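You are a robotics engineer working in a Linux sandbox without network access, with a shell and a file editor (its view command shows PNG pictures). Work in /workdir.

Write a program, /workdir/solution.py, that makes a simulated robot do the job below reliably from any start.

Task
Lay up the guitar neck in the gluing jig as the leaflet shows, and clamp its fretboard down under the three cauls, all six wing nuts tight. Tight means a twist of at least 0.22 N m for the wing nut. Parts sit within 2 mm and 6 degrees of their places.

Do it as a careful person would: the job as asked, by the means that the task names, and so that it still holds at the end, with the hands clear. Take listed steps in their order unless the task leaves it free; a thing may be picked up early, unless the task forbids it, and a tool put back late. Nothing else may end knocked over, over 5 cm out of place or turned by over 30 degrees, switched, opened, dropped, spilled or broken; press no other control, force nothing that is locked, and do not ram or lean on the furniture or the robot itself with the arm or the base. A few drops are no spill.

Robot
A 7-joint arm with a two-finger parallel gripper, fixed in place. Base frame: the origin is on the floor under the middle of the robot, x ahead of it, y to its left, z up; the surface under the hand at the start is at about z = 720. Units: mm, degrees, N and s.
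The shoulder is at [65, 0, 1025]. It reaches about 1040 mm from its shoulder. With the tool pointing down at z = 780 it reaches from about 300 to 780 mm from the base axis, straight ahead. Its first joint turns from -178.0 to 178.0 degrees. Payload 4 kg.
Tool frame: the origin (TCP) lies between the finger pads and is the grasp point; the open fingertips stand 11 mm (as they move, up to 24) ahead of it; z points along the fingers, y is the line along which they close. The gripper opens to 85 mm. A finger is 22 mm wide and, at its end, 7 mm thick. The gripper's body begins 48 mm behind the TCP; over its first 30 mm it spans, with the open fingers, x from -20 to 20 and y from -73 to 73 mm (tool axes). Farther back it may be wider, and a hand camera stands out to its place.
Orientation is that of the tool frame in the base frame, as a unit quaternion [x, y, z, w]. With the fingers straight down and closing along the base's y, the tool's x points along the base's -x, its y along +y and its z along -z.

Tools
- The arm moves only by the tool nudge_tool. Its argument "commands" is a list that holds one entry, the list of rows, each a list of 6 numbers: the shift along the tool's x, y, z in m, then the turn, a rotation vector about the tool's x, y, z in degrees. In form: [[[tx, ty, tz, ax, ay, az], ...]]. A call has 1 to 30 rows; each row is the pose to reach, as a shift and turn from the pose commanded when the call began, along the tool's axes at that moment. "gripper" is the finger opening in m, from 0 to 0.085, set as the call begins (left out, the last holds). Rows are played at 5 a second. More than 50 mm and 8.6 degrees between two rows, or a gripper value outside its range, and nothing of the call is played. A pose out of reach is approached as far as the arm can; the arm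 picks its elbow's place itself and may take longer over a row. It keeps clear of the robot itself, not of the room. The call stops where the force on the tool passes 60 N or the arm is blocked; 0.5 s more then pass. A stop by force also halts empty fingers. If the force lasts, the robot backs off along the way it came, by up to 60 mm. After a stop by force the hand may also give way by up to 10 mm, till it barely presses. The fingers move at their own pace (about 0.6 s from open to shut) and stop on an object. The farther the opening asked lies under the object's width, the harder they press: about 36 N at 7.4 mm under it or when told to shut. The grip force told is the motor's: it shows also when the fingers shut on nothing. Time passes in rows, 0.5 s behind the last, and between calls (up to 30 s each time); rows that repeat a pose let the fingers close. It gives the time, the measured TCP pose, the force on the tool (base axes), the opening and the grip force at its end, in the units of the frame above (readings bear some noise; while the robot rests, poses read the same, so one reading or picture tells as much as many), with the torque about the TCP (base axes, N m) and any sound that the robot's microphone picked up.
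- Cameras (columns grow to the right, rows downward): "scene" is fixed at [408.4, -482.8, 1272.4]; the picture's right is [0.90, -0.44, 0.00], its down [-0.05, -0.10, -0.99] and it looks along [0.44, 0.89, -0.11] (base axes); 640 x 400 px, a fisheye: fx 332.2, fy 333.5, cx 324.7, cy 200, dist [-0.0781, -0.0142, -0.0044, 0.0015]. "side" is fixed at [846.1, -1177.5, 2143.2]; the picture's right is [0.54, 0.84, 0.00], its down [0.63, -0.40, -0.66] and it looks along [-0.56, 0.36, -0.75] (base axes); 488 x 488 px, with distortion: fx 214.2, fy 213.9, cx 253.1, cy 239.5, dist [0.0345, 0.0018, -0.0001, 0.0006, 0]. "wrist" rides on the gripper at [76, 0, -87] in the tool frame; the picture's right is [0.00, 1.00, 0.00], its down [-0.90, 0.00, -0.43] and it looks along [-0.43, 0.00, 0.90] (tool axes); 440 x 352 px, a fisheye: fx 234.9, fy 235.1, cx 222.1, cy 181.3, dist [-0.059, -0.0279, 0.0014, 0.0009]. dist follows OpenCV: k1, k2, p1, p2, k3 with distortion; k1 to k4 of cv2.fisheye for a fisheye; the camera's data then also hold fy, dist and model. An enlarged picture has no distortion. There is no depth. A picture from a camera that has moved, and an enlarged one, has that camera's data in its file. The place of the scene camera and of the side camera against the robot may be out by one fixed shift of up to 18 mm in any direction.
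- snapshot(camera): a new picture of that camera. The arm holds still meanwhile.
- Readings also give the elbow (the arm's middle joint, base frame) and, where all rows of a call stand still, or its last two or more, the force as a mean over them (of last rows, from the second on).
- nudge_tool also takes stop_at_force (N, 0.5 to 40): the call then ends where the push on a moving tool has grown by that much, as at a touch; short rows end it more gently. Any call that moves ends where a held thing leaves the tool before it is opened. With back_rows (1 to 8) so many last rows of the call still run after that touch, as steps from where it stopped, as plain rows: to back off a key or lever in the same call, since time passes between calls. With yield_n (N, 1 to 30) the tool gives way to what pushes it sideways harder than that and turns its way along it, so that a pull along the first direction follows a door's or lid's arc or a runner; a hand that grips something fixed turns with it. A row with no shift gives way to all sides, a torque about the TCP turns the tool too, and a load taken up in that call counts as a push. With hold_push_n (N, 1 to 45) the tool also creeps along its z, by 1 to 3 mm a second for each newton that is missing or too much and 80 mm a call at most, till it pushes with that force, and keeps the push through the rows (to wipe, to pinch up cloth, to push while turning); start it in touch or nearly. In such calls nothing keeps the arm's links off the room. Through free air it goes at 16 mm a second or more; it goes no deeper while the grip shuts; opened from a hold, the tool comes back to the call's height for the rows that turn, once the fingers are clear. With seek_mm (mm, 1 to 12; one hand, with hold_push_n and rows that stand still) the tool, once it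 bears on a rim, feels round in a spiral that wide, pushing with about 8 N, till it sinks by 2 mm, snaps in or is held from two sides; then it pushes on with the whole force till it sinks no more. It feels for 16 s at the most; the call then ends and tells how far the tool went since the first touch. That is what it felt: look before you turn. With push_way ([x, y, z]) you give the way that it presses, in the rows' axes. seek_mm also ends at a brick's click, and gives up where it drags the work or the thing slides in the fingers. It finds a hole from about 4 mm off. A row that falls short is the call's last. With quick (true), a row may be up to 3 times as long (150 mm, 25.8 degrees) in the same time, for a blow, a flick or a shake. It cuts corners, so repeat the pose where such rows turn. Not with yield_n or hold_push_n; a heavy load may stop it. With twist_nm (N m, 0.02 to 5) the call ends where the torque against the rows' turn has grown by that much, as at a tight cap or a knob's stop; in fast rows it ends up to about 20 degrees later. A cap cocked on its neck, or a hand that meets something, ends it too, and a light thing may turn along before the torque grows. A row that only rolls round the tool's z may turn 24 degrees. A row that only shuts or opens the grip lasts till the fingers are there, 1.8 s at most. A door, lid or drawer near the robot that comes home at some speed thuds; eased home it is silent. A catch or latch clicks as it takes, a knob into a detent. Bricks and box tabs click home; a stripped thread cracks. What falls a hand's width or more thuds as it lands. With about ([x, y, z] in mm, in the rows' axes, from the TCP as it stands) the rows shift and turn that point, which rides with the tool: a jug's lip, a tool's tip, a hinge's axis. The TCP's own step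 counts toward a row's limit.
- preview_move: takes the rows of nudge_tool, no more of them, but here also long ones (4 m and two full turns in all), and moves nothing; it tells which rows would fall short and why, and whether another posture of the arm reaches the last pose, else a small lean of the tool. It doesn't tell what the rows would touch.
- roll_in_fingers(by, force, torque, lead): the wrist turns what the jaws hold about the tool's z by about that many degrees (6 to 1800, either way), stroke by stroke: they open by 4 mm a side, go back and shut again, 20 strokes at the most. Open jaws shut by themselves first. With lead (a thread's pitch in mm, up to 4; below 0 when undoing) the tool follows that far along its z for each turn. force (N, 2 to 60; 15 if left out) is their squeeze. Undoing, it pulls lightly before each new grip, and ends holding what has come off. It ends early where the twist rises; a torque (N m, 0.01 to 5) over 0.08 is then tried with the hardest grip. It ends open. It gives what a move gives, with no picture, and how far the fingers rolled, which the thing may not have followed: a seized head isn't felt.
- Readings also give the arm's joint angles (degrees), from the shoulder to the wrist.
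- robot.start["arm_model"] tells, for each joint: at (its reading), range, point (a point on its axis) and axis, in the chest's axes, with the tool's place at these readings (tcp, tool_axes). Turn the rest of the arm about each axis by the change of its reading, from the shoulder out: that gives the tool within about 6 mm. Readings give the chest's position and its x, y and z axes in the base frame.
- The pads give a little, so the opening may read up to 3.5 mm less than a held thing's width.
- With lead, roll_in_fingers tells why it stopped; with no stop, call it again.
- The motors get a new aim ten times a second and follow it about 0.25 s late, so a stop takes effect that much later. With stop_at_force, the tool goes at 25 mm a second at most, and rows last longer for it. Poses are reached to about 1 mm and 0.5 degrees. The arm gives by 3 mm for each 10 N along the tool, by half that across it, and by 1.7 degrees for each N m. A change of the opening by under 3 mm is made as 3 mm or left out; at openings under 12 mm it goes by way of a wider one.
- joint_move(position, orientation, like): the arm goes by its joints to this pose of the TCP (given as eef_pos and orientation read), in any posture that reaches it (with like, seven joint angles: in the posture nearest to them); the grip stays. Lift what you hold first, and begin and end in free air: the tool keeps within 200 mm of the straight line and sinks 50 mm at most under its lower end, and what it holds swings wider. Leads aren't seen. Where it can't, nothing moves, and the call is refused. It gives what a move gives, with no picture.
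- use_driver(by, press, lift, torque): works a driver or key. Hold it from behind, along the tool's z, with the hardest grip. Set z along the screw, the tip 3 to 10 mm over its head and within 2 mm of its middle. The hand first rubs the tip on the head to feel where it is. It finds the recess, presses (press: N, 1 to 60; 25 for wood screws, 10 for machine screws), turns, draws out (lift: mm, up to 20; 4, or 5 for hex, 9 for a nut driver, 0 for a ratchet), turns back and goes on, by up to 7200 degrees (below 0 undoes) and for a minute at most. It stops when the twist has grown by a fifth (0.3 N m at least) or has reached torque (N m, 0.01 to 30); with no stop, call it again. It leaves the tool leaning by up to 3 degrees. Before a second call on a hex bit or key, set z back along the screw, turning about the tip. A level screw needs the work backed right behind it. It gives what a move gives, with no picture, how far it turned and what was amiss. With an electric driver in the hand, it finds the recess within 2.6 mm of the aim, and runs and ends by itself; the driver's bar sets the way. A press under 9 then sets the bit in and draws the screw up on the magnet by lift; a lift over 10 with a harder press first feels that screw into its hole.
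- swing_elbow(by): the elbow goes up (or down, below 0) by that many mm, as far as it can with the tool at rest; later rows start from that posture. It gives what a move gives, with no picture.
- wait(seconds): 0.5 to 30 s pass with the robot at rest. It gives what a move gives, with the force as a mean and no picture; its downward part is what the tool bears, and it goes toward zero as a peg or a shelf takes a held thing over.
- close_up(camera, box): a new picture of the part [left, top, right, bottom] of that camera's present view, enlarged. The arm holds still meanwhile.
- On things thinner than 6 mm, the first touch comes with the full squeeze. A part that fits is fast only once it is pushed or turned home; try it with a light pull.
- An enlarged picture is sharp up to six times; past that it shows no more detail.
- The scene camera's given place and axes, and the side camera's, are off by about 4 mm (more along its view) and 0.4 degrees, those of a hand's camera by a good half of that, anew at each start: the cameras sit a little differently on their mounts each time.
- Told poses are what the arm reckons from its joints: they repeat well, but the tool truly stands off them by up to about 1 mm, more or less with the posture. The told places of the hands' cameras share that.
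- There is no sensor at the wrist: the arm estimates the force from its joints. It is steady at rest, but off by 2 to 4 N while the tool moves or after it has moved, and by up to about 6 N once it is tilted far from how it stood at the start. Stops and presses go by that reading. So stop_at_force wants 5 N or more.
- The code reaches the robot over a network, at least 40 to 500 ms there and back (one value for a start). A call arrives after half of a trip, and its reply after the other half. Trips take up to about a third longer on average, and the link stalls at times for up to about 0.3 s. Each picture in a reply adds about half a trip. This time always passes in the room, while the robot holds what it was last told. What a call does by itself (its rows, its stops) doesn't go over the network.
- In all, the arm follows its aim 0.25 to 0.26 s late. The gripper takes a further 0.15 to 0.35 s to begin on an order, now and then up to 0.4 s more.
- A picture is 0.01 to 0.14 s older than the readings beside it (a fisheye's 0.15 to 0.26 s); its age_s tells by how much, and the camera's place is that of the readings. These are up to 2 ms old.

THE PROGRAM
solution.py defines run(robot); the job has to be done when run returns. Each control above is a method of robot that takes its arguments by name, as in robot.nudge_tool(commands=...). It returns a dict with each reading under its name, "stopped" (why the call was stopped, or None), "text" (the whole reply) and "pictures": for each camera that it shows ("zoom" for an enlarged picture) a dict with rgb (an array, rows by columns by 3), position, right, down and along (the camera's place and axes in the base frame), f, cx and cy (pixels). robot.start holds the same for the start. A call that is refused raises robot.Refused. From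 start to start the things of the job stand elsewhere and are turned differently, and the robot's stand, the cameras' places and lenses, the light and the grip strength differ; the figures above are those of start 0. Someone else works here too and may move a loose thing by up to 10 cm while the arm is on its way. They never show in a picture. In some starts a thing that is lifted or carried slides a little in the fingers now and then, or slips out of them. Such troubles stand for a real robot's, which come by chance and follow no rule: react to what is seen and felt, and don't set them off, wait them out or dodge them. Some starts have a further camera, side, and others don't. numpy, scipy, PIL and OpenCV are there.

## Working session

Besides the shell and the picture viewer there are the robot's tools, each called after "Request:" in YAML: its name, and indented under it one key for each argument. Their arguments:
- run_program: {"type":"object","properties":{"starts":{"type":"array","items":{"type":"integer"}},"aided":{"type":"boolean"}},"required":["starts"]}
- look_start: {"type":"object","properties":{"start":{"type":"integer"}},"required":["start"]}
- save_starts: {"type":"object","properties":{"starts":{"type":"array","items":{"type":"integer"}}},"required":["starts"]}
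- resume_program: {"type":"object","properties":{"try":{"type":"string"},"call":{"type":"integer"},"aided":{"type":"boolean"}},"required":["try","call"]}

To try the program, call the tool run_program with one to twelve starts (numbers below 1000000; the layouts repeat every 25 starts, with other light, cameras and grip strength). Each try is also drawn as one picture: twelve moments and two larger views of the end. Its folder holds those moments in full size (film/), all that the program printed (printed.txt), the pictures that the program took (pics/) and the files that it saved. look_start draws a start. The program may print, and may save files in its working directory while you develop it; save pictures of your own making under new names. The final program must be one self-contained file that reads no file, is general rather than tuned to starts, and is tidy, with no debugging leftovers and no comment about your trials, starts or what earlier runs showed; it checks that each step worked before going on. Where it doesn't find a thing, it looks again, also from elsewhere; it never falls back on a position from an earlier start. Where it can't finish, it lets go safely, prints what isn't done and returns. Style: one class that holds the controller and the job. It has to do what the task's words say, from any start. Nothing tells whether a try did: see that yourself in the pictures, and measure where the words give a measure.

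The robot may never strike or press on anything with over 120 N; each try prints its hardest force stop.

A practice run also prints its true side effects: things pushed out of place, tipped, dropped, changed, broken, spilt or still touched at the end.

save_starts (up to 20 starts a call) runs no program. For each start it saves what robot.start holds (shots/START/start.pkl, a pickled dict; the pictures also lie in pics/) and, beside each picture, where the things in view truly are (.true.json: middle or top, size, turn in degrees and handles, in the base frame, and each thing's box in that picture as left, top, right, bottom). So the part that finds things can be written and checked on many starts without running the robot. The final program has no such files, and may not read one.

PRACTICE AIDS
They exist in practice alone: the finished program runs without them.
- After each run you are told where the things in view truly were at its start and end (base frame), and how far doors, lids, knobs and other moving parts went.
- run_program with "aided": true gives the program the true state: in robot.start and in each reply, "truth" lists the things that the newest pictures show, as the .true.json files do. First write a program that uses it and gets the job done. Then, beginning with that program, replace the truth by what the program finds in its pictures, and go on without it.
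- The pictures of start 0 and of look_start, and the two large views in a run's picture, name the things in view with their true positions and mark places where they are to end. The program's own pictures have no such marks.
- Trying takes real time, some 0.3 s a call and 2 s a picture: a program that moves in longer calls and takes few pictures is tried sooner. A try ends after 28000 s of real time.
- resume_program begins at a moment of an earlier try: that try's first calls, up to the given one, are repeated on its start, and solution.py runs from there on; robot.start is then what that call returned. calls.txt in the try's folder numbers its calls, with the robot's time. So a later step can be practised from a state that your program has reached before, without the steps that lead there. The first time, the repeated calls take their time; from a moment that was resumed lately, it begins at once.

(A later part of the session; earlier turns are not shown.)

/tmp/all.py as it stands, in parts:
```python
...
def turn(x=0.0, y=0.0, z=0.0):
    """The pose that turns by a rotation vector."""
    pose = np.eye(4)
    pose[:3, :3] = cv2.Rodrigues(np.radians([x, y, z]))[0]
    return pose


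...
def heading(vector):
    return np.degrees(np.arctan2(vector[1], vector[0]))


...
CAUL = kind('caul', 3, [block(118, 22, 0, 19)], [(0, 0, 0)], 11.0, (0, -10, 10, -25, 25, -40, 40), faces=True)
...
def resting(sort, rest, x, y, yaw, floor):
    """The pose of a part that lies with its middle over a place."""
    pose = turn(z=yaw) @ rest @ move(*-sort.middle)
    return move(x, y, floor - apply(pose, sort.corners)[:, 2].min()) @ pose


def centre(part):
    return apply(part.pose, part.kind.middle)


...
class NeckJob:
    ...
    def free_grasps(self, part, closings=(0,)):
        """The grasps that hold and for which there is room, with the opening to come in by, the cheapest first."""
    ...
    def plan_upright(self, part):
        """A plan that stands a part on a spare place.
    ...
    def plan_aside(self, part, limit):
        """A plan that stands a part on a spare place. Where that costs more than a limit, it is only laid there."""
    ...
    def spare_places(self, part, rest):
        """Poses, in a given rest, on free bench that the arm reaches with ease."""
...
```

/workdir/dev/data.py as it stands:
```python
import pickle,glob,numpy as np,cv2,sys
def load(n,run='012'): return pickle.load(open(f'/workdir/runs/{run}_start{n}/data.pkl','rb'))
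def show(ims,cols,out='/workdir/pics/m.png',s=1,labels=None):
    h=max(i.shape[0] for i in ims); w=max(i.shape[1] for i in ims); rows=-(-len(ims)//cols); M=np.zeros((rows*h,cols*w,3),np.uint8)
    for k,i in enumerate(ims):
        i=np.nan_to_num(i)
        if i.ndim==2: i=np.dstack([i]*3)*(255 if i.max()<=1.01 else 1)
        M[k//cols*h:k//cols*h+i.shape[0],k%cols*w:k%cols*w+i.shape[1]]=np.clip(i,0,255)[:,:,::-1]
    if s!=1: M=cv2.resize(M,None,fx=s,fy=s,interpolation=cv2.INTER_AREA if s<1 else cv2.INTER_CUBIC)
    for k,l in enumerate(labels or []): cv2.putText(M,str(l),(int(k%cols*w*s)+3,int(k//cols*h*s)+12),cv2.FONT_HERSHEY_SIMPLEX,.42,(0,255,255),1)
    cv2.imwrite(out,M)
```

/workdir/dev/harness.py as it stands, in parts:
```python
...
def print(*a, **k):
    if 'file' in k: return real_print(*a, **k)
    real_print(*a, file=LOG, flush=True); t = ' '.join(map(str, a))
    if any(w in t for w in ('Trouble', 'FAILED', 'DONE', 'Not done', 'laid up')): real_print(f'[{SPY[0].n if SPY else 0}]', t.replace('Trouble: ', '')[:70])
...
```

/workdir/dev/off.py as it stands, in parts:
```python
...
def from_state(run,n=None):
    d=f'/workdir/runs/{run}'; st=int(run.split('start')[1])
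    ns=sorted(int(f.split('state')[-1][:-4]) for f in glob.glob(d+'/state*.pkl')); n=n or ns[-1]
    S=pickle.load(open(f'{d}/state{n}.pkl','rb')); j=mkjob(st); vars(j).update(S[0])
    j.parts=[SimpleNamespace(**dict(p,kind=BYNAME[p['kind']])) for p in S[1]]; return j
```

```bash
cd /workdir; cat src/e_parts.py src/f_plan.py
```

```text
    # ------------------------------------------------------------------ finding parts

    @property
    def placed(self):
        return [part for part in self.parts if part.placed]

    def bare_bench(self, view):
        """The pixels of an enlarged picture that look at the bench's top, away from the jig and the leaflet."""
        picture, camera = view.picture, self.camera(view)
        height, width = view.hidden.shape
        rays = grid((np.arange(width) - picture['cx']) / picture['f'], (np.arange(height) - picture['cy']) / picture['f'], 1)
        rays = rays @ camera[:3, :3].T
        ground = camera[:3, 3] - rays * camera[2, 3] / np.minimum(rays[..., 2:], -0.01)
        return on_bench(ground, -8) & ~on_jig(ground) & ~view.hidden

    def tones(self, view):
        """Brightness, red over green and green over blue, each against the bench close by."""
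        colour = view.log - self.bench_colour
        bare, field = self.bare_bench(view), np.zeros(3, np.float32)
        for allowed, darkest in ((0.16, -0.6), (0.07, -0.25), (0.05, -0.15)):
            rest = colour - field
            bench = bare & (np.linalg.norm(np.diff(rest), axis=-1) < allowed) & (rest.mean(axis=-1) > darkest)
            if bench.mean() < 0.03:
                break
            field = np.median(colour[bench], axis=0)
            if allowed < 0.1:
                weight = bench[..., None].astype(np.float32)
                total = cv2.blur(cv2.blur(np.dstack([colour * weight, weight]), (71, 71)), (71, 71))
                field = (total[..., :3] + 0.01 * field) / (total[..., 3:] + 0.01)
        red, green, blue = np.moveaxis(colour - field, -1, 0)
        return (red + green + blue) / 3, red - green, green - blue

    def image_of(self, sort, view):
        """How much each pixel looks like a sort of part; NaN under the fingers."""
        if not hasattr(view, 'tones'):
            view.tones, view.images = self.tones(view), {}
        if sort.name not in view.images:
            image = likeness(sort, *view.tones)
            if sort is NUT:
                image = self.with_glints(view, image)
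            view.images[sort.name] = np.where(view.hidden, np.nan, image).astype(np.float32)
        return view.images[sort.name]

    def with_glints(self, view, brass):
        """Brass that mirrors a lamp shows nearly white: adds the bright patches close to its yellow."""
        light, red, _ = view.tones
        scale = view.picture['f'] / self.camera(view)[2, 3]
        near = ndimage.distance_transform_edt(brass < 0.6) < 17 * scale
        glint = near * ramp(light + red, 0.08, 0.2) * ramp(np.exp(view.log[..., 0]), 210, 245)
        return cv2.morphologyEx(np.maximum(brass, glint), cv2.MORPH_CLOSE, np.ones((3, 3)))

    def from_above(self, images, views, ground):
        """Images' values on a grid of places, each from the view that sees it most steeply."""
        top, best = np.zeros(ground.shape[:2], np.float32), np.full(ground.shape[:2], np.inf)
        for image, view in zip(images, views):
            values = sample(image, self.pixels(view, ground))
            slant = np.linalg.norm(ground[..., :2] - self.camera(view)[:2, 3], axis=-1)
            better = np.isfinite(values) & (slant < best)
            top[better], best[better] = values[better], slant[better]
        return top

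    def spot(self, sort, views, area, known):
        """Places in an area where a part of this sort may lie, the likeliest first."""
        long = sort.long
        step = 2.0 if long else 1.0
        ground = grid(np.arange(area[0], area[1], step), np.arange(area[2], area[3], step))
        floors = cv2.morphologyEx(height_map(self.placed), cv2.MORPH_OPEN, np.ones((20, 20)))
        floors = np.where(on_jig(ground), height_at(floors, ground), 8 if long else 0)
        ground[..., 2] = floors + (8 if sort is NUT else sort.size[2] * 0.8)
        top = self.from_above([self.image_of(sort, view) for view in views], views, ground)
        half = int((np.linalg.norm(sort.size) / 2 + 12) / step)
        options = [(rest, yaw) for rest in sort.rests for yaw in
                   np.arange(0, 360 if sort in (BOARD, NUT) else 180, 0.75 if long else 5 if sort is CAUL else 10)]
        best, choice = np.zeros(top.shape, np.float32), np.zeros(top.shape, int)
        for index, (rest, yaw) in enumerate(options):
            pose = resting(sort, rest, 0, 0, yaw, 0)
            outlines = [(apply(pose, piece)[:, :2] / step + half) * 3 for piece in sort.pieces]
            mask = filled(outlines, (6 * half + 1,) * 2)[::3, ::3]
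            template = ring_template(mask, 2 / step, 5 / step, yaw if sort in (CAUL, BONE) else None)
            score = cv2.filter2D(top, -1, template, borderType=cv2.BORDER_CONSTANT)
            choice[score > best] = index
            best = np.maximum(best, score)
        best *= on_bench(ground, 20) * np.where(on_jig(ground), 0.7, 1)
        found = []
        for part in known:
            if part.kind in (sort, CAUL, NUT, BONE) or not on_jig(centre(part)):
                best[covers(part, ground, 7 if sort is STRIP else 2)] = 0
        while best.max() > 0.25 and len(found) < sort.count + 3:
            row, column = np.unravel_index(best.argmax(), best.shape)
            rest, yaw = options[choice[row, column]]
            pose = resting(sort, rest, *ground[row, column, :2], yaw, floors[row, column])
            found.append(SimpleNamespace(kind=sort, pose=pose, placed=False, score=best[row, column]))
            best[covers(found[-1], ground, [sort.size[0] / 2.2 if long else 8, 8])] = 0
        return found

    def fit_part(self, part, views, doubt, reaches):
        """Moves a part's pose onto its edges in pictures. Gives the share of its outline that fits."""
        sort, axes = part.kind, level_axes(part)
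        pieces = shown_pieces(sort, part.pose)

        def place(change, view):
            return inverse(self.camera(view)) @ axes @ from_step(change) @ inverse(axes) @ part.pose

        sights = [(view, self.image_of(sort, view), lambda view, pose: silhouette(pieces, view, pose)) for view in views]
        change, share = self.fit(sights, place, doubt, reaches)
        part.pose = axes @ from_step(change) @ inverse(axes) @ part.pose
        return share

    def overlap(self, part, views):
        """How well a part's outline parts its likeness from the surroundings, 1 at best."""
        scores = []
        for view in views:
            image = self.image_of(part.kind, view)
            mask = filled([self.pixels(view, apply(part.pose, piece)) for piece in shown_pieces(part.kind, part.pose)], image.shape)
            distance = ndimage.distance_transform_edt(~mask) * self.camera(view)[2, 3] / view.picture['f']
            inside, ring = image[mask], image[(distance > 0) & (distance < 3)]
            if np.isfinite(inside).sum() > 50:
                scores.append(np.nanmean(inside) - np.nanmean(ring))
        return np.mean(scores) if scores else 0.0

    def find_ends(self, part, views):
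        """Slides a long part's pose along its length until both its ends lie on the ends that show."""
        sort, half = part.kind, int(part.kind.size[0] / 2)
        top = apply(part.pose, grid(np.arange(-half - 40, half + 41), np.linspace(-0.3, 0.3, 5) * sort.size[1], sort.size[2]))
        profile = np.nan_to_num(self.from_above([self.image_of(sort, view) - 0.4 for view in views], views, top)).mean(axis=0)
        match = np.convolve(profile, np.ones(2 * half + 1), 'valid')
        part.pose = part.pose @ move(x=match.argmax() - 40)

    def settle(self, guess, views):
        """Fits a part to close pictures from each way in which it may lie, and gives the best."""
        sort, fits = guess.kind, []
        x, y, _ = centre(guess)
        floor = bottom(guess)
        for rest in sort.rests:
            for flip in (0, 180) if sort is NUT and rest[2, 2] < 0.9 else (0,):
                pose = resting(sort, rest, x, y, heading(level_axes(guess)[:3, 0]) + flip, floor)
                part = SimpleNamespace(kind=sort, pose=pose, placed=False)
                if sort is NUT:
                    self.fit_part(part, views, [4, 4, 2, 5, 3, 10], [3, 2, 1.5])
                    part.share = self.fit_part(part, views, [4, 4, 3, 10, 8, 10], [1.5, 1, 0.7, 0.6])
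                else:
                    self.fit_part(part, views, [8, 3, 3, 0.01, 0.01, 3], [6, 4, 2] if sort.long else [3, 2])
                    if sort.long:
                        self.find_ends(part, views)
                    part.share = self.fit_part(part, views, [2, 2, 2, 0.3, 1, 1], [1.5, 1, 0.7, 0.6])
                part.score = self.overlap(part, views)
                fits.append(part)
        return max(fits, key=lambda part: part.score + part.share)

    def survey(self, shift=0.0):
        """Looks over the whole bench for the parts that are still loose."""
        places = [(x + shift, y) for y, way in ((-10, 1), (-200, -1)) for x in (290, 10, -250, -510)[::way]]
        views = [self.look((x, y, 10), 310, 330, side=90) for x, y in places]
        if self.bench_colour is None:
            self.bench_colour = np.median(np.vstack([view.log[self.bare_bench(view)][::7] for view in views]), axis=0)
        self.parts, self.doubtful, self.surveyed = self.placed, [], True
        for sort in KINDS:
            wanted = sort.count - sum(part.kind is sort for part in self.placed)
            if wanted:
                found = self.spot(sort, views, (-660, 460, -340, 150), self.parts)
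                self.parts += found[:wanted]
                self.doubtful += found[wanted:]

    def close_views(self, guess):
        sort, middle = guess.kind, centre(guess)
        if sort.long:
            side = self.outward(middle)
            across = side + wrap(heading(guess.pose[:3, 1]) - side, 180)
            ends = apply(guess.pose, [(sign * (sort.size[0] / 2 - 20), 0, sort.size[2]) for sign in (-1, 1)])
            return [self.look(end, 130, 210, across, 10 + slant, slant) for end in ends
                    for slant in (0, 22 if np.linalg.norm(apply(self.frame, end)[:2] - self.shoulder[:2]) > 520 else -22)]
        size = sort.size[0] + 45
        return [self.look(middle, size, 170 + size / 3),
                self.look(middle, size, 170 + size / 3, self.outward(middle) + 60, 25, 25)]

    def measure(self, guess):
        """The part that lies at or near a guess, from close pictures; None if it does not show."""
        sort, views = guess.kind, self.close_views(guess)
        known = [other for other in self.parts if other is not guess]
        part = self.settle(guess, views)
        if part.share < 0.85 and not sort.long:
            area = np.repeat(centre(guess)[:2], 2) + np.array([-1, 1, -1, 1]) * (sort.size[0] / 2 + 40)
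            fits = [part] + [self.settle(other, views) for other in self.spot(sort, views, area, known)[:1]]
            part = max(fits, key=lambda fit: fit.score + fit.share)
        if part.share < 0.6 or part.score < 0.4:
            return None
        if sort is ROD:
            self.face_rod(part, views)
        under = [other for other in known if top_of(other) < bottom(part) + 5]
        seat = seated(part, height_map(under))
        sunk = apply(seat, sort.middle)[2] - centre(part)[2]
        if sunk > 11:
            return None
        if abs(sunk) < (3 if on_jig(centre(part)) else 8 if sort.long else 4):
            part.pose = seat
            self.fit_part(part, views, [1, 1, 0.01, 0.01, 0.01, 1], [1, 0.6])
        self.parts = known + [part]
        return part

    def face_rod(self, rod, views):
        """Turns a rod's pose so that its brass block is at its -x end."""
        brass = []
        for sign in (-1, 1):
            block_top = apply(rod.pose, grid(sign * np.arange(204, 217), np.arange(-3, 4), 9))
            images = [(view.tones[0] + view.tones[1] + view.tones[2]).astype(np.float32) for view in views]
            brass.append(self.from_above(images, views, block_top).mean())
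        if brass[1] > brass[0]:
            rod.pose = rod.pose @ turn(z=180)

    def locate(self, sort):
        """The loose part of a sort that is easiest to take, measured from close by."""
        for attempt, shift in enumerate((0, 0, 45, -45)):
            if attempt or not self.surveyed:
                self.survey(shift)
            loose = [part for part in self.parts if part.kind is sort and not part.placed]
            loose.sort(key=lambda part: min([grasp.cost for grasp in self.free_grasps(part)], default=99))
            for guess in loose + [part for part in self.doubtful if part.kind is sort] if attempt else loose[:1]:
                part = self.measure(guess)
                if part:
                    return part
        raise Trouble(f'no {sort.name} was found')

    # ------------------------------------------------------------------ planning

    def obstacles(self, part):
        return widened(height_map([other for other in self.parts if other is not part]))

    def working_strain(self, pose):
        """The strain at a pose that the hand comes down to from the height at which it travels."""
        return max(self.strain(pose), self.strain(move(z=TRAVEL_Z - pose[2, 3]) @ pose) - 0.04)

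    def lifts(self, pose, width, opening, obstacles):
        """For each margin, how far a hand at a pose has to be raised to be clear of everything."""
        points = apply(pose, hand_points(round(width), round(opening)))
        headroom = np.clip(points[:, 2] - points[:, 2].min() - 15, 0, 5)
        return np.maximum((height_at(obstacles, points) - points[:, 2] + headroom).max(axis=1), 0)

    def free_grasps(self, part, closings=(0,)):
        """The grasps that hold and for which there is room, with the opening to come in by, the cheapest first."""
        obstacles, free = self.obstacles(part), []
        for grasp in grasp_poses(part, closings):
            strain, options = self.working_strain(grasp.pose), []
            for room, tightness in ((14, 0), (8, 0.4), (5, 1.2)) if strain <= 1 else ():
                lifts = self.lifts(grasp.pose, grasp.width, grasp.width + room, obstacles)
                for lift, index in zip(*np.unique(lifts, return_index=True)):
                    if lift < part.kind.size[2] - 2:
                        width, depth = pinch(part, move(z=lift) @ grasp.pose, grasp.width)
                        if grasp.roll and not lift:
                            width, depth = grasp.width, 4.0
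                        if depth > 1:
                            options.append((tightness + MARGIN_COSTS[index] + 2 / depth + lift / 10, room, lift, width))
                if not lifts[0]:
                    break
            if options:
                cost, room, lift, width = min(options)
                grasp.pose, grasp.opening = move(z=lift) @ grasp.pose, grasp.width + room
                grasp.square &= width > grasp.width - 2
                grasp.width, grasp.cost = width, grasp.cost + cost + strain ** 2
                free.append(grasp)
        return sorted(free, key=lambda grasp: grasp.cost)

    def plan(self, part, options, goals, slack):
        """The cheapest of some grasps with one of some goals for the part; None if no pair will do.

        The slack is how far above its goal the part may be let go.
        """
        obstacles, best = self.obstacles(part), None
        for grasp in options:
            if best and grasp.cost >= best.cost:
                break
            poses = np.array(goals).reshape(-1, 4, 4) @ inverse(part.pose) @ grasp.pose
            for goal, pose in zip(goals, poses):
                if pose[2, 2] < -0.45 and (strain := self.working_strain(pose)) <= 1:
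                    lifts = self.lifts(pose, grasp.width, grasp.width + 9, obstacles)
                    cost = np.where(lifts <= slack + 0.1, MARGIN_COSTS + lifts / 10, np.inf).min()
                    cost += grasp.cost + strain ** 2 + 1 + pose[2, 2] + 5 * (1 - goal[2, 2]) * (goal[2, 2] > 0.8)
                    if cost < (best.cost if best else np.inf):
                        way = self.way(grasp.pose, pose, 45.0)
                        cost += len(way) / 50
                        if cost < (best.cost if best else np.inf) and max(map(self.strain, way)) < 1.05:
                            best = SimpleNamespace(grasp=grasp, goal=goal, cost=cost)
        return best

    def plan_upright(self, part):
        """A plan that stands a part on a spare place.

        A wing nut rights itself from a small tilt. An overturned caul is tipped over an edge, onto its next face.
        """
        sort, rests = part.kind, [np.eye(4)]
        square = [grasp for grasp in self.free_grasps(part, (0, 90) if sort is BONE else (0,)) if grasp.square]
        if sort is NUT and not upright(part):
            rests += [turn(y=20), turn(y=30)]
        if sort is CAUL and not upright(part):
            roll = heading(part.pose[2, [2, 1]])
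            rests = [turn(x=roll - np.sign(roll) * (60 if abs(roll) > 135 else 54))]
        return self.plan(part, square, [pose for rest in rests for pose in self.spare_places(part, rest)], 5.0)

    def plan_aside(self, part, limit):
        """A plan that stands a part on a spare place. Where that costs more than a limit, it is only laid there."""
        sort, plan = part.kind, self.plan_upright(part)
        if plan and plan.cost < limit:
            return plan
        options = self.free_grasps(part, range(0, 180, 15) if sort in (NUT, BONE) else (0,))
        as_it_lies = inverse(level_axes(part)) @ part.pose
        rest = ON_WING_TIPS if sort is NUT and not upright(part) else as_it_lies
        home, places, costs = part.pose, self.spare_places(part, rest)[:24], []
        for part.pose in places:
            onward = self.plan_upright(part)
            costs.append(onward.cost if onward else 99)
        part.pose = home
        places = [pose for pose, cost in zip(places, costs) if cost < min(costs) + 0.7]
        shifted = [resting(sort, as_it_lies, *apply(pose, sort.middle)[:2], heading((pose @ inverse(rest))[:3, 0]), 0) for pose in places]
        for grasps, goals in (([grasp for grasp in options if grasp.square], places), (options, shifted)):
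            other = self.plan(part, grasps, goals, 4.0)
            if other and (not plan or other.cost + 1.5 < plan.cost):
                return other
        return plan or self.plan(part, options, self.spare_places(part, as_it_lies), 4.0)

    def spare_places(self, part, rest):
        """Poses, in a given rest, on free bench that the arm reaches with ease."""
        heights, poses = self.obstacles(part)[0], []
        for x, y, yaw in product((-75, -125, -25), (-170, -210, -130), range(0, 360, 30)):
            pose = resting(part.kind, rest, x, y, yaw, 0)
            if height_at(heights, apply(pose, part.kind.skin * [1.3, 1.3, 1])).max() == 0:
                poses.append(pose)
        return poses
```

```bash
cd /workdir; cat src/g_handle.py src/h_job.py
```

```text
    # ------------------------------------------------------------------ handling parts

    def lower(self, goal, pace=8.0, guard=18.0):
        """Moves the hand to a goal at which it may press lightly. Gives how far short of it the hand stays."""
        self.line(goal, pace, rest=2, touching=True, stop_at_force=guard)
        return self.tool[2, 3] - goal[2, 3]

    def rise(self, height):
        goal = move(z=height) @ self.aim
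        if self.line(goal, 12.0) and ('left the tool' not in self.reply['stopped'] or self.line(goal, 12.0)):
            raise Trouble('the hand was held back as it rose')

    def feel(self, x, y, height, depth=4.0):
        """The height at which the shut fingertips touch, at a place where about a height is expected."""
        poses = [fingertip_pose((x, y, height), side, lean) for lean in (0, 10, 20, 30)
                 for side in ((90, -90) if not lean else (self.outward((x, y)), 90))]
        pose = min(poses, key=lambda pose: max(self.working_strain(pose), 0.8))
        self.travel(move(z=16) @ pose, gripper=0.0)
        self.lower(move(z=-depth) @ pose, 4.0)
        touched = apply(self.tool, FINGERTIPS)[:, 2].min()
        self.rise(20)
        return touched

    def holds(self):
        return -4.5 < self.gap - self.held.width < 2 and self.gap > 0.7

    def take(self, part, grasp):
        """Takes a part by a grasp, after a last look at it, and lifts it."""
        sort, grip = part.kind, inverse(grasp.pose) @ part.pose
        self.travel(move(z=32) @ grasp.pose, gripper=grasp.opening / 1000)
        target = apply(grasp.pose, (0, 0, 20)) if sort.long else centre(part)
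        share = self.fit_part(part, [self.shoot(target, min(sort.size[0], 100) + 35)], [1, 1, 0.01, 0.01, 0.01, 0.3 if sort.long else 1], [2, 1, 0.6])
        if share < (0.4 if sort is NUT else 0.68):
            raise Trouble(f'the {sort.name} is no longer where it was')
        pose = part.pose @ inverse(grip)
        if sort is NUT and not upright(part):
            if self.lower(move(z=-2.5) @ pose, 6.0) > 5:
                raise Trouble(f'the fingers did not get down beside the {sort.name}')
            pose = move(z=self.tool[2, 3] - pose[2, 3] + 0.3) @ pose
            self.play([pose] * 2, touching=True)
        elif self.line(pose, 8.0, rest=2, stop_at_force=12) or abs(self.tool[2, 3] - pose[2, 3]) > 1.5:
            raise Trouble(f'the fingers did not get down beside the {sort.name}')
        self.set_fingers(max(grasp.width - 10, 0) if grasp.square else 0)
        shift = inverse(self.tool)[:3, :3] @ (pose[:3, 3] - self.tool[:3, 3])
        self.held = SimpleNamespace(part=part, grip=move(shift[0], 0, shift[2]) @ grip, home=pose,
                                    width=grasp.width if grasp.square else max(self.gap, 2))
        if not self.holds():
            raise Trouble(f'the fingers did not shut on the {sort.name}')
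        self.astray = True
        self.rise(25)

    def carry(self, pose):
        """Brings the part in the hand to a pose."""
        self.travel(pose @ inverse(self.held.grip))
        if not self.holds():
            raise Trouble(f'the {self.held.part.kind.name} has slipped out')

    def let_go(self, pose):
        """Opens the hand on a part that now has a pose, and goes up."""
        self.held.part.pose = pose
        self.set_fingers(min(self.gap + 12, 85))
        self.held = None
        if abs(self.aim[2, 1]) > 0.5:
            self.line(self.aim @ move(z=-20), 5.0)
        self.rise(35)

    def set_down(self, pose):
        self.carry(move(z=20) @ pose)
        self.lower(move(z=-2.5) @ pose @ inverse(self.held.grip), 3.0)
        room = 4 * abs(self.aim[2, 1])
        self.play([move(z=self.tool[2, 3] - self.aim[2, 3] + room) @ self.aim] * 2, touching=True)
        self.let_go(pose)

    def press_flat(self, nut):
        """Presses down both wings of a nut that has rolled over, till it lies on their tips. Tells whether there was room."""
        obstacles, along = self.obstacles(nut), heading(nut.pose[:3, 1])
        for lean, side in product((0, 20, -20, 30, -30), (90, -90)):
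            x, y, _ = apply(nut.pose, (0, 0, 16 if lean else 25))
            pose = fingertip_pose((x, y, bottom(nut) + 2.5), along + side, lean)
            if self.working_strain(pose) <= 1 and not self.lifts(pose, FORK, FORK, obstacles)[2]:
                self.travel(move(z=30) @ pose, gripper=FORK / 1000)
                self.lower(pose, 4.0)
                self.rise(25)
                return True
        return False

    def fetch(self, sort, goals, slack=0.0):
        """Takes a part of a sort in such a way that it can go to one of the goals, and gives that goal.

        A part that lies badly for that is first stood on a spare place, or else just moved there.
        """
        part, pressed = self.locate(sort), False
        for moved in range(7):
            if upright(part):
                options = [grasp for grasp in self.free_grasps(part)
                           if grasp.square and not grasp.closing and not (sort is NUT and grasp.offset)]
                plan = self.plan(part, options, goals, slack)
                if plan and (plan.cost < 4.5 or moved):
                    self.take(part, plan.grasp)
                    return plan.goal
            pressed = sort is NUT and rolled(part) and not pressed and self.press_flat(part)
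            if not pressed:
                plan = self.plan_aside(part, 4.5 + moved)
                if not plan:
                    raise Trouble(f'the hand has no room to take the {sort.name}')
                self.take(part, plan.grasp)
                self.set_down(plan.goal)
            part = self.measure(part) or self.locate(sort)
        raise Trouble(f'the {sort.name} does not come to lie well')

    # ------------------------------------------------------------------ the steps of the job

    def press_part(self, poses):
        """Plays poses of the part in the hand, which may touch. Gives the pose at which it ends."""
        if self.run_rows([pose @ inverse(self.held.grip) for pose in poses + poses[-1:]], touching=True, stop_at_force=25):
            raise Trouble(f'the {self.held.part.kind.name} met something')
        return self.tool @ self.held.grip

    def finish(self, goal):
        """Lets go of a part in its place, and gives the part."""
        part = self.held.part
        part.placed, self.astray = True, False
        self.let_go(goal)
        return part

    def left_at(self, sort, goal):
        """The part that an earlier try has laid at a goal, or that has slipped from the fingers into it."""
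        if not self.surveyed:
            self.survey()
        for part in self.parts if self.astray else self.placed:
            along, across, _ = abs(apply(inverse(goal), centre(part)) - sort.middle)
            askew = abs(wrap(heading((inverse(goal) @ part.pose)[:3, 0]), 180))
            if part.kind is sort and along < sort.size[0] / 30 + 4 and across < 5 and askew < 12:
                part.pose, part.placed, self.astray = goal, True, False
                return part
        return None

    def reject(self, part):
        part.placed = False
        raise Trouble(f'the {part.kind.name} does not sit in its place')

    def check_top(self, part, places, top):
        """Feels whether a part's top is as low as it should be."""
        heights = [self.feel(x, y, top) for x, y in places]
        print('   feel', np.round(heights, 1))
        if max(abs(height - top) for height in heights) > 1.3:
            self.reject(part)

    def lay_bar(self, sort, x, y):
        seat = move(x, y, NECK_TOP - sort.size[2])
        bar = self.left_at(sort, seat) or self.dip_into_channel(sort, seat)
        self.check_top(bar, [(x - 175, y), (x + 175, y)], NECK_TOP)

    def dip_into_channel(self, sort, seat):
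        """Dips a bar's heel end into its channel, slides it to the channel's end and lays it down."""
        goal = self.fetch(sort, [seat] if sort is ROD else [seat, seat @ turn(z=180)], sort.bite + 1)
        heel = seat @ move(x=sort.size[0] / 2)
        lever = heel[0, 3] - apply(goal @ inverse(self.held.grip), (0, 0, 20))[0]
        shares = np.linspace(0, 1, 27)

        def dipped(along, across, up, pitch=3.0, yaw=0.0):
            return move(along, across, up) @ heel @ turn(y=pitch, z=yaw) @ inverse(heel) @ goal

        def find_end(up):
            """Where the heel end is held back as it slides along; None if it meets nothing."""
            for along in (4, 8):
                reached = self.press_part([dipped(step, 0, up) for step in np.arange(along - 8, along + 1, 2)])
                end = (reached @ inverse(dipped(0, 0, up)) @ heel)[0, 3] - heel[0, 3]
                print('   along', along, round(end, 2))
                if along - end > 1.5:
                    return end
            self.press_part([dipped(step, 0, up) for step in (4, -1, -6)])
            return None

        self.carry(dipped(-6, 0, 13))
        for sway, up in ((1.5, 4), (3.0, 0), (3.0, -4)):
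            self.press_part([dipped(-6, sway * np.sin(3 * np.pi * share), up + 4 - 4 * share) for share in shares])
            if (end := find_end(up)) is not None:
                break
        else:
            raise Trouble(f'the {sort.name} did not find its channel')
        bite = sort.size[2] - apply(inverse(self.held.grip), FINGERTIPS)[:, 2].min()
        last = np.degrees((bite + 0.3 - (up - 1)) / lever)
        self.press_part([dipped(end - 1.2, 0, up - min(3 * share, 1), 3 + (last - 3) * share, 0.2 * np.sin(4 * np.pi * share))
                         for share in shares])
        print('   short', round(self.tool[2, 3] - self.aim[2, 3], 2), 'bite', round(bite, 1), 'pitch', round(last, 1))
        if self.tool[2, 3] - self.aim[2, 3] > 2.2:
            raise Trouble(f'the {sort.name} did not go down into its channel')
        return self.finish(goal)

    def work_in(self, goal, entry, end, offsets):
        """Lowers the part in the hand through an entry to an end, both heights over its goal.

        Where it rests on the entry, it tries the next of some offsets: x, y and a turn about z.
        """
        for x, y, yaw in offsets:
            pose = move(x, y) @ goal @ turn(z=yaw)
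            height = self.press_part([move(z=up) @ pose for up in (entry + 1.5, entry + 1.5, entry - 1, entry - 3.5)])[2, 3] - goal[2, 3]
            if height > entry - 2: print('   poke', x, y, yaw, round(height, 2))
            if height < entry - 2:
                self.lower(move(z=end - 3) @ pose @ inverse(self.held.grip), 3.0, 12)
                height = (self.tool @ self.held.grip)[2, 3] - goal[2, 3]
                if abs(height - end) > 0.8: print('   down', round(height, 2))
                if height < end + max(1.2, (entry - end) / 4):
                    return
            self.line(move(z=entry + 1.5) @ pose @ inverse(self.held.grip), 5.0, rest=0, touching=True)
        raise Trouble(f'the {self.held.part.kind.name} does not go into its place')

    def put_in(self, sort, goals, entry, end, offsets):
        """Fetches a part and works it into its place, at any of some goals, unless it is there already."""
        part = self.left_at(sort, goals[0])
        if not part:
            goal = self.fetch(sort, goals, 2.5 * end)
            self.carry(move(z=entry + 9) @ goal)
            self.work_in(goal, entry, end, offsets)
            part = self.finish(goal)
        return part

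    def lay_board(self):
        board = self.put_in(BOARD, [move(7.95, 0, NECK_TOP)], 4, 0, search(1.1, 2.4, 0.3))
        self.check_top(board, [(-195, 0), (210, 0)], BOARD_TOP)

    def stand_bone(self):
        goals = [move(-224.8, 0, 36.5) @ turn(z=yaw) for yaw in (90, -90)]
        bone = self.put_in(BONE, goals, 9.5, 2, [(x, 0, 0) for x in (0, -0.7, 0.7, -1.4, 1.4, -2.1, 2.1)])
        self.square_up(bone)
        self.check_top(bone, [(-227, 0)], 48.7)

    def square_up(self, bone):
        """Brings the bone nut's ends flush with the fretboard's sides, by shutting the fingers on both."""
        place = (centre(bone)[0] - 2, 0, HEAD_TOP + 1.3 - tip_length(0) + tip_length(44))
        poses = [fingertip_pose(place, side, lean) for lean in (0, 10, -10, 20, -20) for side in (0, 180)]
        pose = min(poses, key=lambda pose: max(self.working_strain(pose), 0.8))
        self.travel(move(z=20) @ pose, gripper=0.068)
        if self.lower(pose, guard=10.0) < 1.5:
            self.set_fingers(41)
        flush = abs(self.gap - 44) < 1.5 and abs(self.tool[2, 3] - pose[2, 3]) < 2
        print('   squared', self.gap, self.reply['grip_force'], (self.tool - pose)[:3, 3].round(1))
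        self.set_fingers(self.gap + 10)
        self.rise(25)
        if not flush:
            self.reject(bone)

    def lay_caul(self, x):
        goals = [move(x, 0, BOARD_TOP) @ turn(z=yaw) for yaw in (90, -90)]
        caul = self.put_in(CAUL, goals, STUD_TOP - BOARD_TOP, 0, search(1.8, 4, 2.0))
        self.check_top(caul, [(x, 0)], CAUL_TOP)
```

```bash
cd /workdir; cat src/i_nuts.py src/j_work.py; cat dev/harness.py dev/exp_a.py
```

```text
    # ------------------------------------------------------------------ the wing nuts

    def nut_on(self, stud):
        return next((part for part in self.placed if part.kind is NUT and np.allclose(part.pose[:2, 3], stud)), None)

    def over_stud(self, stud, height, opening):
        """The hand on a stud's axis, leaning as far as its reach asks, with the fingertips' middle at a height."""
        for lean in range(0, 33, 2):
            pose = move(*stud, height + 5) @ tool_pose((0, 0, 0), self.outward(stud), lean) @ move(z=5 - tip_length(opening))
            if self.working_strain(pose) < 0.93:
                break
        return pose

    def wing_roll(self, nut):
        """The hand's roll at which a nut's wings lie between the fingers, with the most room to turn on."""
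        roll = self.outward(nut.pose[:2, 3]) - heading(nut.pose[:3, 1])
        return (roll + ROLL_LIMIT) % 180 - ROLL_LIMIT

    def straddle(self, nut):
        """Sets the fingers astride a nut's wings. Gives the hand's pose without its roll, and that roll."""
        stud = nut.pose[:2, 3]
        base = self.over_stud(stud, nut.pose[2, 3] + 2, FORK)
        droop = np.hypot(11, FORK / 2 + 7.5) * np.linalg.norm(base[:2, 2])
        base = self.over_stud(stud, max(nut.pose[2, 3] + 2, CAUL_TOP + 2.5 + droop), FORK)
        over = move(z=nut.pose[2, 3] + 24 + droop - apply(base, (0, 0, tip_length(FORK)))[2]) @ base
        for _ in range(3):
            roll = self.wing_roll(nut)
            if np.linalg.norm((self.aim - base)[:3, 3]) < 5 and abs(self.gap - FORK) < 10:
                last = to_step(inverse(base) @ self.aim)[5] - 8
                swing = [over @ turn(z=angle) for angle in np.linspace(last, roll, int(abs(last - roll) / 22) + 2)]
                poses = path(self.aim, base @ turn(z=last)) + path(base @ turn(z=last), swing[0], 14) + swing
            else:
                self.travel(over @ turn(z=roll), gripper=FORK / 1000)
                poses = [over @ turn(z=roll)]
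            self.run_rows(poses + path(poses[-1], base @ turn(z=roll), 8) + [base @ turn(z=roll)], gripper=FORK / 1000)
            if np.linalg.norm((self.tool - base)[:3, 3]) < 3:
                return base, roll
            print('   not astride', to_step(inverse(base) @ self.tool).round(1))
            self.rise(25)
            nut.pose = nut.pose @ turn(z=60)
        raise Trouble('the fingers did not get astride a wing nut')

    def stroke(self, nut, angle, twist, pace):
        """Turns a nut on by an angle at most. Gives how far it went, and whether the twist ended the stroke."""
        base, first = self.straddle(nut)
        last = min(first + fork_play(FORK) + angle, ROLL_LIMIT)
        rolls = np.r_[np.linspace(first, last, min(int((last - first) / pace) + 2, 29))[1:], last]
        stopped = self.play([base @ turn(z=roll) for roll in rolls], touching=True, twist_nm=twist)
        reached = to_step(inverse(base) @ self.tool)
        turned = reached[5] - first - fork_play(self.gap)
        nut.pose = move(z=-turned * PITCH / 360) @ nut.pose @ turn(z=-turned)
        if stopped or np.linalg.norm(reached[:3]) > 3:
            print('   stroke', round(turned), stopped, self.reply['ft_torque'][2], self.gap, self.reply['grip_force'], reached[:3].round(1), round(nut.pose[2, 3], 1))
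        if np.linalg.norm(reached[:3]) > 8:
            raise Trouble('the fingers slid off a wing nut')
        return turned, stopped and 'torque' in self.reply['stopped']

    def leave_nut(self):
        self.line(self.aim @ turn(z=-8), touching=True)
        self.rise(25)

    def run_down(self, nut, angle):
        """Turns a nut by an angle, or until it seats."""
        while angle > 5:
            turned, seated = self.stroke(nut, angle, RUNNING_TWIST, 22.0)
            angle = 0 if seated else angle - max(turned, 10)
        self.leave_nut()

    def feel_nut(self, nut):
        """The height of a nut's foot, from a touch on the tops of its wings."""
        stud, roll = nut.pose[:2, 3], wrap(self.wing_roll(nut) + 90, 180)
        pose = self.over_stud(stud, nut.pose[2, 3] + 20, 23) @ turn(z=roll)
        self.travel(move(z=16) @ pose, gripper=0.023)
        self.lower(move(z=-4) @ pose, 4.0)
        tips = self.tool @ move(z=tip_length(23))
        peaks = apply(nut.pose, [(0, -15.4, 0), (0, 15.4, 0)])[:, :2]
        touched = tips[2, 3] - ((peaks - tips[:2, 3]) @ tips[:2, 2] / tips[2, 2]).max()
        missed = self.tool[2, 3] - self.aim[2, 3] < 1.2
        self.rise(20)
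        print('   nut height', round(touched - 20, 1), 'reckoned', round(nut.pose[2, 3], 1), 'lean', round(np.degrees(np.arccos(-pose[2, 2]))), 'MISSED' * int(missed))
        return None if missed else touched - 20

    def fit_nut(self, stud):
        """Sets a wing nut on a stud and runs it down to just over the caul."""
        nut = self.nut_on(stud)
        if not nut:
            goal = self.fetch(NUT, [move(*stud, THREAD_TOP) @ turn(z=yaw) for yaw in range(0, 360, 15)])
            self.carry(move(z=16) @ goal)
            self.work_in(goal, STUD_TOP - THREAD_TOP, 0, search(1.4, 4))
            nut = self.finish(goal)
        angle = max(nut.pose[2, 3] - CAUL_TOP - 2, 0) / PITCH * 360
        self.run_down(nut, angle + (90 - self.wing_roll(nut) - angle) % 180)
        height = self.feel_nut(nut)
        if height is None:
            nut.placed = False
            raise Trouble('the wing nut is not on its stud')
        nut.pose[2, 3] = height
        if height > CAUL_TOP + 4:
            raise Trouble('the wing nut has not run down its thread')
        self.run_down(nut, (height - CAUL_TOP - 0.3) / PITCH * 360)

    def tighten(self, x):
        """Tightens a caul's two nuts by turns, until neither gives any more."""
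        nuts = [self.nut_on((x, y)) for y in (-STUD_Y, STUD_Y)]
        firm = 0
        for nut in nuts * 12:
            turned, stopped = self.stroke(nut, 100, TIGHT_TWIST, 6.0)
            self.leave_nut()
            firm = firm + 1 if stopped and turned < 15 else 0
            if firm == 2 and max(abs(nut.pose[2, 3] - CAUL_TOP) for nut in nuts) < 1.8:
                return
        raise Trouble('a wing nut does not get tight on its caul')


    # ------------------------------------------------------------------ the whole job

    def measure_up(self):
        self.mount_error = np.eye(4)
        self.find_jig()
        self.measure_jig()

    def steps(self):
        """The leaflet's steps, in their order."""
        steps = [('finding the jig', self.measure_up), ('the truss rod', self.lay_bar, ROD, 5.7, 0)]
        steps += [('a carbon strip', self.lay_bar, STRIP, 10, y) for y in (14, -14)]
        steps += [('the fretboard', self.lay_board), ('the bone nut', self.stand_bone)]
        steps += [('a caul', self.lay_caul, x) for x in CAUL_X]
        for x in CAUL_X:
            steps += [('a wing nut', self.fit_nut, (x, y)) for y in (STUD_Y, -STUD_Y)]
            steps += [('tightening a pair of wing nuts', self.tighten, x)]
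        return steps + [('checking a pair of wing nuts', self.tighten, x) for x in CAUL_X]

    def put_back(self):
        """Sets the part in the hand down where it came from, or failing that, right under the hand."""
        try:
            self.rise(40)
            self.set_down(self.held.home @ self.held.grip)
        except Trouble:
            if self.held:
                self.lower(move(z=-self.aim[2, 3]) @ self.aim, guard=10.0)

    def get_clear(self):
        """Empties the hand and raises it."""
        if self.held and self.holds():
            self.put_back()
        self.held = None
        if self.tool[2, 3] < TRAVEL_Z - 10:
            self.set_fingers(min(self.gap + 10, 85))
            self.rise(40)

    def attempt(self, step, *arguments):
        """Tries a step until it works. Tells whether it did."""
        for attempt in range(ATTEMPTS):
            try:
                if attempt:
                    self.get_clear()
                step(*arguments)
                return True
            except (Trouble, self.robot.Refused) as trouble:
                print(f'Trouble: {trouble}.')
                self.surveyed = False
        return False

    def withdraw(self):
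        self.get_clear()
        self.travel(self.lookout(self.outward(self.tool[:3, 3])), gripper=0.085)

    def work(self):
        steps = self.steps()
        while steps and self.attempt(*steps[0][1:]):
            steps.pop(0)
        self.attempt(self.withdraw)
        if steps:
            print('Not done: ' + ', '.join(name for name, *_ in steps) + '.')
        else:
            print('The neck is laid up, and all six wing nuts are tight.')


def run(robot):
    NeckJob(robot).work()


# ---------------- development harness ----------------
import pickle, time, traceback, json
real_print = print; LOG = open('log.txt', 'w'); SPY = []
def print(*a, **k):
    if 'file' in k: return real_print(*a, **k)
    real_print(*a, file=LOG, flush=True); t = ' '.join(map(str, a))
    if any(w in t for w in ('Trouble', 'FAILED', 'DONE', 'Not done', 'laid up')): real_print(f'[{SPY[0].n if SPY else 0}]', t.replace('Trouble: ', '')[:70])
def things(o):
    t = o.get('truth') or []
    return t['things'] if isinstance(t, dict) else t
class Spy:
    def __init__(s, robot):
        s.r = robot; s.start = robot.start; s.Refused = robot.Refused; s.truth = things(robot.start); s.n = 0; s.log = open('moves.txt', 'w')
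    def __getattr__(s, name):
        f = getattr(s.r, name)
        def call(**kw):
            o = f(**kw); s.n += 1
            if 'truth' in o and o.get('pictures'): s.truth = things(o)
            extra = [l[:160] for l in o['text'].split('\n') if l.split(':')[0] not in ('clock','eef_pos','orientation','wrist_force','ft_torque','finger_gap','grip_force','joint angles','elbow','chest position','chest axes') and not l.startswith('joints allow') and not l.startswith('truth')]
            k = {a: (len(b[0]) if a == 'commands' else b) for a, b in kw.items()}
            if 'eef_pos' in o:
                s.clock = o['clock']; J = getattr(s, 'job', None)
                p = np.round(apply(inverse(J.frame), o['eef_pos']), 1).tolist() if J else o['eef_pos']
                print(s.n, o['clock'], name, k, 'p', p, 'F', o['wrist_force'], 'T', o['ft_torque'], 'gap', o['finger_gap'], o['grip_force'], np.round(o['joint angles']).astype(int).tolist(), o['stopped'], extra, file=s.log, flush=True)
            else: print(s.n, name, k, file=s.log, flush=True)
            return o
        return call
def true_parts(job, truth, name=None):
    out = []
    for t in truth:
        if name is None or t['name'] == name:
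            out.append((t['name'], apply(inverse(job.frame), t['centre']), wrap(t['yaw'] - heading(job.frame[:3, 0])), t['tilt']))
    return out
def record(job, spy):
    """Keeps every view, and the arguments of settle and of last looks, in rec.pkl."""
    out = open('rec.pkl', 'wb'); count = [0]
    def put(**k): pickle.dump(dict(k, call=spy.n, frame=job.frame, err=job.mount_error, bench=job.bench_colour), out); out.flush()
    shoot, settle, spot, fit_part = job.shoot, job.settle, job.spot, job.fit_part; depth = [0]
    def s(*a, **k):
        v = shoot(*a, **k); v.id = count[0]; count[0] += 1
        p = dict(v.picture); p['rgb'] = cv2.imencode('.png', p['rgb'])[1]
        put(what='view', id=v.id, picture=p, gap=job.gap, tool=job.measured, truth=spy.truth, held=job.held and (job.held.part.kind.name, job.held.grip)); return v
    def se(guess, views):
        pose = guess.pose; depth[0] += 1; r = settle(guess, views); depth[0] -= 1
        put(what='settle', kind=guess.kind.name, pose=pose, views=[v.id for v in views], result=r.pose, share=r.share, score=r.score)
        print(f'  [{spy.n}] settle {guess.kind.name} at {centre(r).round(1)} tilt {np.degrees(np.arccos(min(r.pose[2,2],1))):.0f} share {r.share:.2f} score {r.score:.2f}'); return r
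    def sp(sort, views, area, *a):
        r = spot(sort, views, area, *a); put(what='spot', kind=sort.name, views=[v.id for v in views], found=[(p.pose, p.score) for p in r]); return r
    def fp(part, views, *a):
        pose = part.pose; r = fit_part(part, views, *a)
        if not depth[0]: put(what='fit', kind=part.kind.name, pose=pose, views=[v.id for v in views], result=part.pose, share=r, args=a)
        return r
    job.shoot, job.settle, job.spot, job.fit_part = s, se, sp, fp
def dump_state(job):
    part = lambda p: dict(vars(p), kind=p.kind.name)
    held = job.held and dict(vars(job.held), part=[p is job.held.part for p in job.parts].index(True))
    return dict(frame=job.frame, mount_error=job.mount_error, bench_colour=job.bench_colour, commanded=job.commanded, mount=job.mount,
                lens=dict(job.lens, rgb=np.zeros((352, 440, 0))), shoulder=job.shoulder, links=job.links), [part(p) for p in job.parts], held
def load_state(spy, state):
    job = NeckJob.__new__(NeckJob); job.robot = spy; vars(job).update(state[0]); byname = {k.name: k for k in KINDS}
    job.note(spy.start); job.aim_doubt = np.diag([0.3] * 3 + [0.1] * 3) ** 2; job.doubtful = []; job.surveyed = True; job.astray = False
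    job.parts = [SimpleNamespace(**dict(p, kind=byname[p['kind']])) for p in state[1]]
    job.held = state[2] and SimpleNamespace(**dict(state[2], part=job.parts[state[2]['part']]))
    return job
def begin(robot, state=None):
    spy = Spy(robot); job = load_state(spy, pickle.loads(__import__('base64').b64decode(state))) if state else NeckJob(spy); spy.job = job; record(job, spy)
    spy.clock = robot.start['clock']; SPY.append(spy)
    def say(t):
        print(f'== {t} call {spy.n} t={spy.clock}', flush=True); pickle.dump(dump_state(job), open(f'state{spy.n}.pkl', 'wb'))
    return spy, job, say
def watch(job, spy):
    carry=job.carry
    def c(pose):
        carry(pose); job.shoot(apply(job.tool,(10,0,20)),130); K=job.held.part.kind
        p=SimpleNamespace(kind=K,pose=job.tool@job.held.grip); c0=centre(p)
        T=[(apply(inverse(job.frame),t['centre']),t) for t in spy.truth if t['name'].endswith(K.name)]
        if T:
            c1,t=min(T,key=lambda q:np.linalg.norm(q[0]-c0)); d=c1-c0-[0,0,0.5]+(apply(p.pose,(9,0,0))-p.pose[:3,3] if K is ROD else 0)
            tilt=t['tilt']-np.degrees(np.arccos(min(p.pose[2,2],1)))
            if abs(d).max()>2.2 or abs(tilt)>(6 if K is NUT else 2): print(f'  [{spy.n}] INHAND',K.name,d.round(1),'tilt',round(tilt))
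    job.carry=c
def run(robot):
    spy, job, say = begin(robot); watch(job, spy); attempt = job.attempt
    def a(step, *args):
        ok = attempt(step, *args); say(step.__name__); return ok
    job.attempt = a
    try:
        job.work()
        for x in (-170, 170): job.look((x, 0, 60), 260, 300)
        print('FINAL', [(t['name'][:8], apply(inverse(job.frame), t['centre']).round(1).tolist(), t['tilt']) for t in spy.truth])
    except Exception: traceback.print_exc(file=__import__('sys').stdout)
```

Request:
run_program:
  starts: [25]
  aided: true

```text
start 25: the program ran to its end; ended at 104 s after 47 calls; force stops 0; side effects: none; picture: runs/031_start25/film.png
truly, at the start (base frame, mm): truss rod middle [316.0, 358.0, 733.0], turned -45.0 degrees; carbon strip middle [340.0, 382.0, 733.0], turned -45.0 degrees; carbon strip middle [364.0, 407.0, 733.0], turned -45.0 degrees; slotted fretboard middle [277.0, 319.0, 731.0], turned -45.0 degrees; bone nut middle [574.0, 91.0, 726.0], turned -114.0 degrees; cork-faced caul middle [554.0, 14.0, 729.0], turned 42.0 degrees; cork-faced caul middle [536.0, 155.0, 729.0], turned -26.0 degrees; cork-faced caul middle [668.0, 133.0, 729.0], turned 85.0 degrees; wing nut middle [216.0, 589.0, 727.0], turned -43.0 degrees; wing nut middle [186.0, 574.0, 727.0], turned -74.0 degrees; wing nut middle [9.0, 744.0, 727.0], turned -24.0 degrees; wing nut middle [48.0, 678.0, 727.0], turned -17.0 degrees; wing nut middle [-15.0, 605.0, 727.0], turned -32.0 degrees; wing nut middle [137.0, 751.0, 727.0], turned 84.0 degrees
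truly, at the end (base frame, mm): truss rod middle [316.0, 358.0, 733.0], turned -45.0 degrees; carbon strip middle [340.0, 382.0, 733.0], turned -45.0 degrees; carbon strip middle [364.0, 407.0, 733.0], turned -45.0 degrees; slotted fretboard middle [277.0, 319.0, 731.0], turned -45.0 degrees; bone nut middle [574.0, 91.0, 726.0], turned -114.0 degrees; cork-faced caul middle [554.0, 14.0, 729.0], turned 42.0 degrees; cork-faced caul middle [536.0, 155.0, 729.0], turned -26.0 degrees; cork-faced caul middle [668.0, 133.0, 729.0], turned 85.0 degrees; right tool box catch middle [667.0, -100.0, 413.0], turned to -0.0 degrees (shut 0.0, open 100.0); tool box lid middle [593.0, -239.0, 467.0], turned to -0.0 degrees (shut 0.0, open 105.0)
truly, parts that move: tool box lid turns from 0 (shut) to 105 (open) degrees: -0 at the start, -0 to -0 on the way, -0 at the end; right tool box catch turns from 0 (shut) to 100 (open) degrees: -0 at the start, -0 to -0 on the way, -0 at the end
Traceback (most recent call last):
  File "solution.py", line 1708, in run
    plan = job.plan_upright(part); q = plan.goal @ inverse(part.pose) @ plan.grasp.pose
                                       ^^^^^^^^^
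AttributeError: 'NoneType' object has no attribute 'goal'
```

```bash
cd /workdir; cat dev/off.py; ls runs | tail -20; ls runs/031_start25; cat runs/031_start25/log.txt
```

```text
import sys,pickle,glob; sys.path.insert(0,'/workdir/dev')
for f in sorted(glob.glob('/workdir/src/*.py')): exec(compile(open(f).read() if False else '', f, 'exec'))
exec(compile(''.join(open(f).read() for f in sorted(glob.glob('/workdir/src/*.py'))),'/tmp/all.py','exec'))
open('/tmp/all.py','w').write(''.join(open(f).read() for f in sorted(glob.glob('/workdir/src/*.py'))))
from data import load, show
from lay import truth, frame
np.set_printoptions(precision=2,suppress=True,linewidth=170)
def mkjob(n):
    return NeckJob(SimpleNamespace(start=pickle.load(open(f'/workdir/shots/{n%25}/start.pkl','rb'))))
def draw(job,view,P,im=None,col=(255,0,0),z=2):
    im=cv2.resize(view.picture['rgb'],None,fx=z,fy=z,interpolation=cv2.INTER_CUBIC) if im is None else im
    for u,v in job.pixels(view,P):
        if abs(u)<2000 and abs(v)<2000: cv2.circle(im,(int(round((u+.5)*z-.5)),int(round((v+.5)*z-.5))),1 if z>1 else 0,col,-1)
    return im
NAME={'truss rod':ROD,'carbon strip':STRIP,'slotted fretboard':BOARD,'bone nut':BONE,'cork-faced caul':CAUL,'wing nut':NUT}
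def bench_col(j,V): j.bench_colour=np.median(np.vstack([v.log[j.bare_bench(v)][::7] for v in V]),axis=0)

BYNAME={k.name:k for k in KINDS}
class Rec:
    def __init__(s,run):
        s.dir=f'/workdir/runs/{run}'; s.n=int(s.dir.split('start')[1]); s.items=[]; f=open(s.dir+'/rec.pkl','rb')
        while True:
            try: s.items.append(pickle.load(f))
            except Exception: break
        s.V={i['id']:i for i in s.items if i['what']=='view'}; s.j=mkjob(s.n); s.j.mount=move(75.5,-.4,-86.8)@move(*-s.j.mount[:3,3])@s.j.mount
    def at(s,i): s.j.frame,s.j.mount_error,s.j.bench_colour=i['frame'],i['err'],i['bench']; return s.j
    def view(s,k):
        i=s.V[k]; p=dict(i['picture']); p['rgb']=cv2.imdecode(p['rgb'],1); s.j.gap=i['gap']; return s.j.as_view(p)
    def of(s,what,kind=None): return [i for i in s.items if i['what']==what and (kind is None or i.get('kind','').startswith(kind))]
def outline(j,v,p,z=1):
    P=silhouette(shown_pieces(p.kind,p.pose),v,inverse(j.camera(v))@p.pose); return draw(j,v,apply(p.pose,P[:,0]),z=z)
def from_state(run,n=None):
    d=f'/workdir/runs/{run}'; st=int(run.split('start')[1])
    ns=sorted(int(f.split('state')[-1][:-4]) for f in glob.glob(d+'/state*.pkl')); n=n or ns[-1]
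    S=pickle.load(open(f'{d}/state{n}.pkl','rb')); j=mkjob(st); vars(j).update(S[0])
    j.parts=[SimpleNamespace(**dict(p,kind=BYNAME[p['kind']])) for p in S[1]]; return j
026_start3
026_start4
026_start5
026_start6
026_start7
026_start8
026_start9
027_start25
027_start26
027_start27
027_start28
027_start29
027_start30
027_start31
027_start32
027_start33
027_start34
027_start35
027_start36
031_start25
calls.txt
film
film.png
log.txt
moves.txt
pics
printed.txt
rec.pkl
solution.py
state47.pkl
  [47] settle caul at [333.4 -74.5   8.7] tilt 0 share 0.96 score 0.88
== found call 47 t=104.0
```

```bash
cd /workdir; cat > dev/t30.py <<'E'
from off import *
j=from_state('031_start25',47)
for part in [p for p in j.parts if p.kind is CAUL]:
    home=part.pose
    for r in (180,90,-90):
        c=centre(part); yaw=heading(home[:3,0])
        part.pose=resting(CAUL,turn(x=r),c[0],c[1],yaw,0)
        G=j.free_grasps(part); sq=[g for g in G if g.square]
        roll=heading(part.pose[2,[2,1]])
        rest=turn(x=roll-np.sign(roll)*(60 if abs(roll)>135 else 54))
        pl=j.spare_places(part,rest)
        p=j.plan_upright(part)
        print(c.round(),r,round(roll),len(G),len(sq),len(pl),p and round(p.cost,1), (q:=j.plan_aside(part,4.5)) and round(q.cost,1))
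    part.pose=home
E
cd dev; python3 t30.py
```

```text
[ 223. -152.   10.] 180 180 346 96 0 None None
[ 223. -152.   10.] 90 90 349 97 0 None None
[ 223. -152.   11.] -90 -90 349 97 0 None None
[ 337. -238.    9.] 180 180 362 98 0 None None
[ 337. -238.    9.] 90 90 365 98 0 None None
[ 337. -238.   11.] -90 -90 365 98 0 None None
[334. -74.   9.] 180 180 254 44 0 None None
[334. -74.  10.] 90 90 254 44 0 None None
[334. -74.  11.] -90 -90 254 44 0 None None
```

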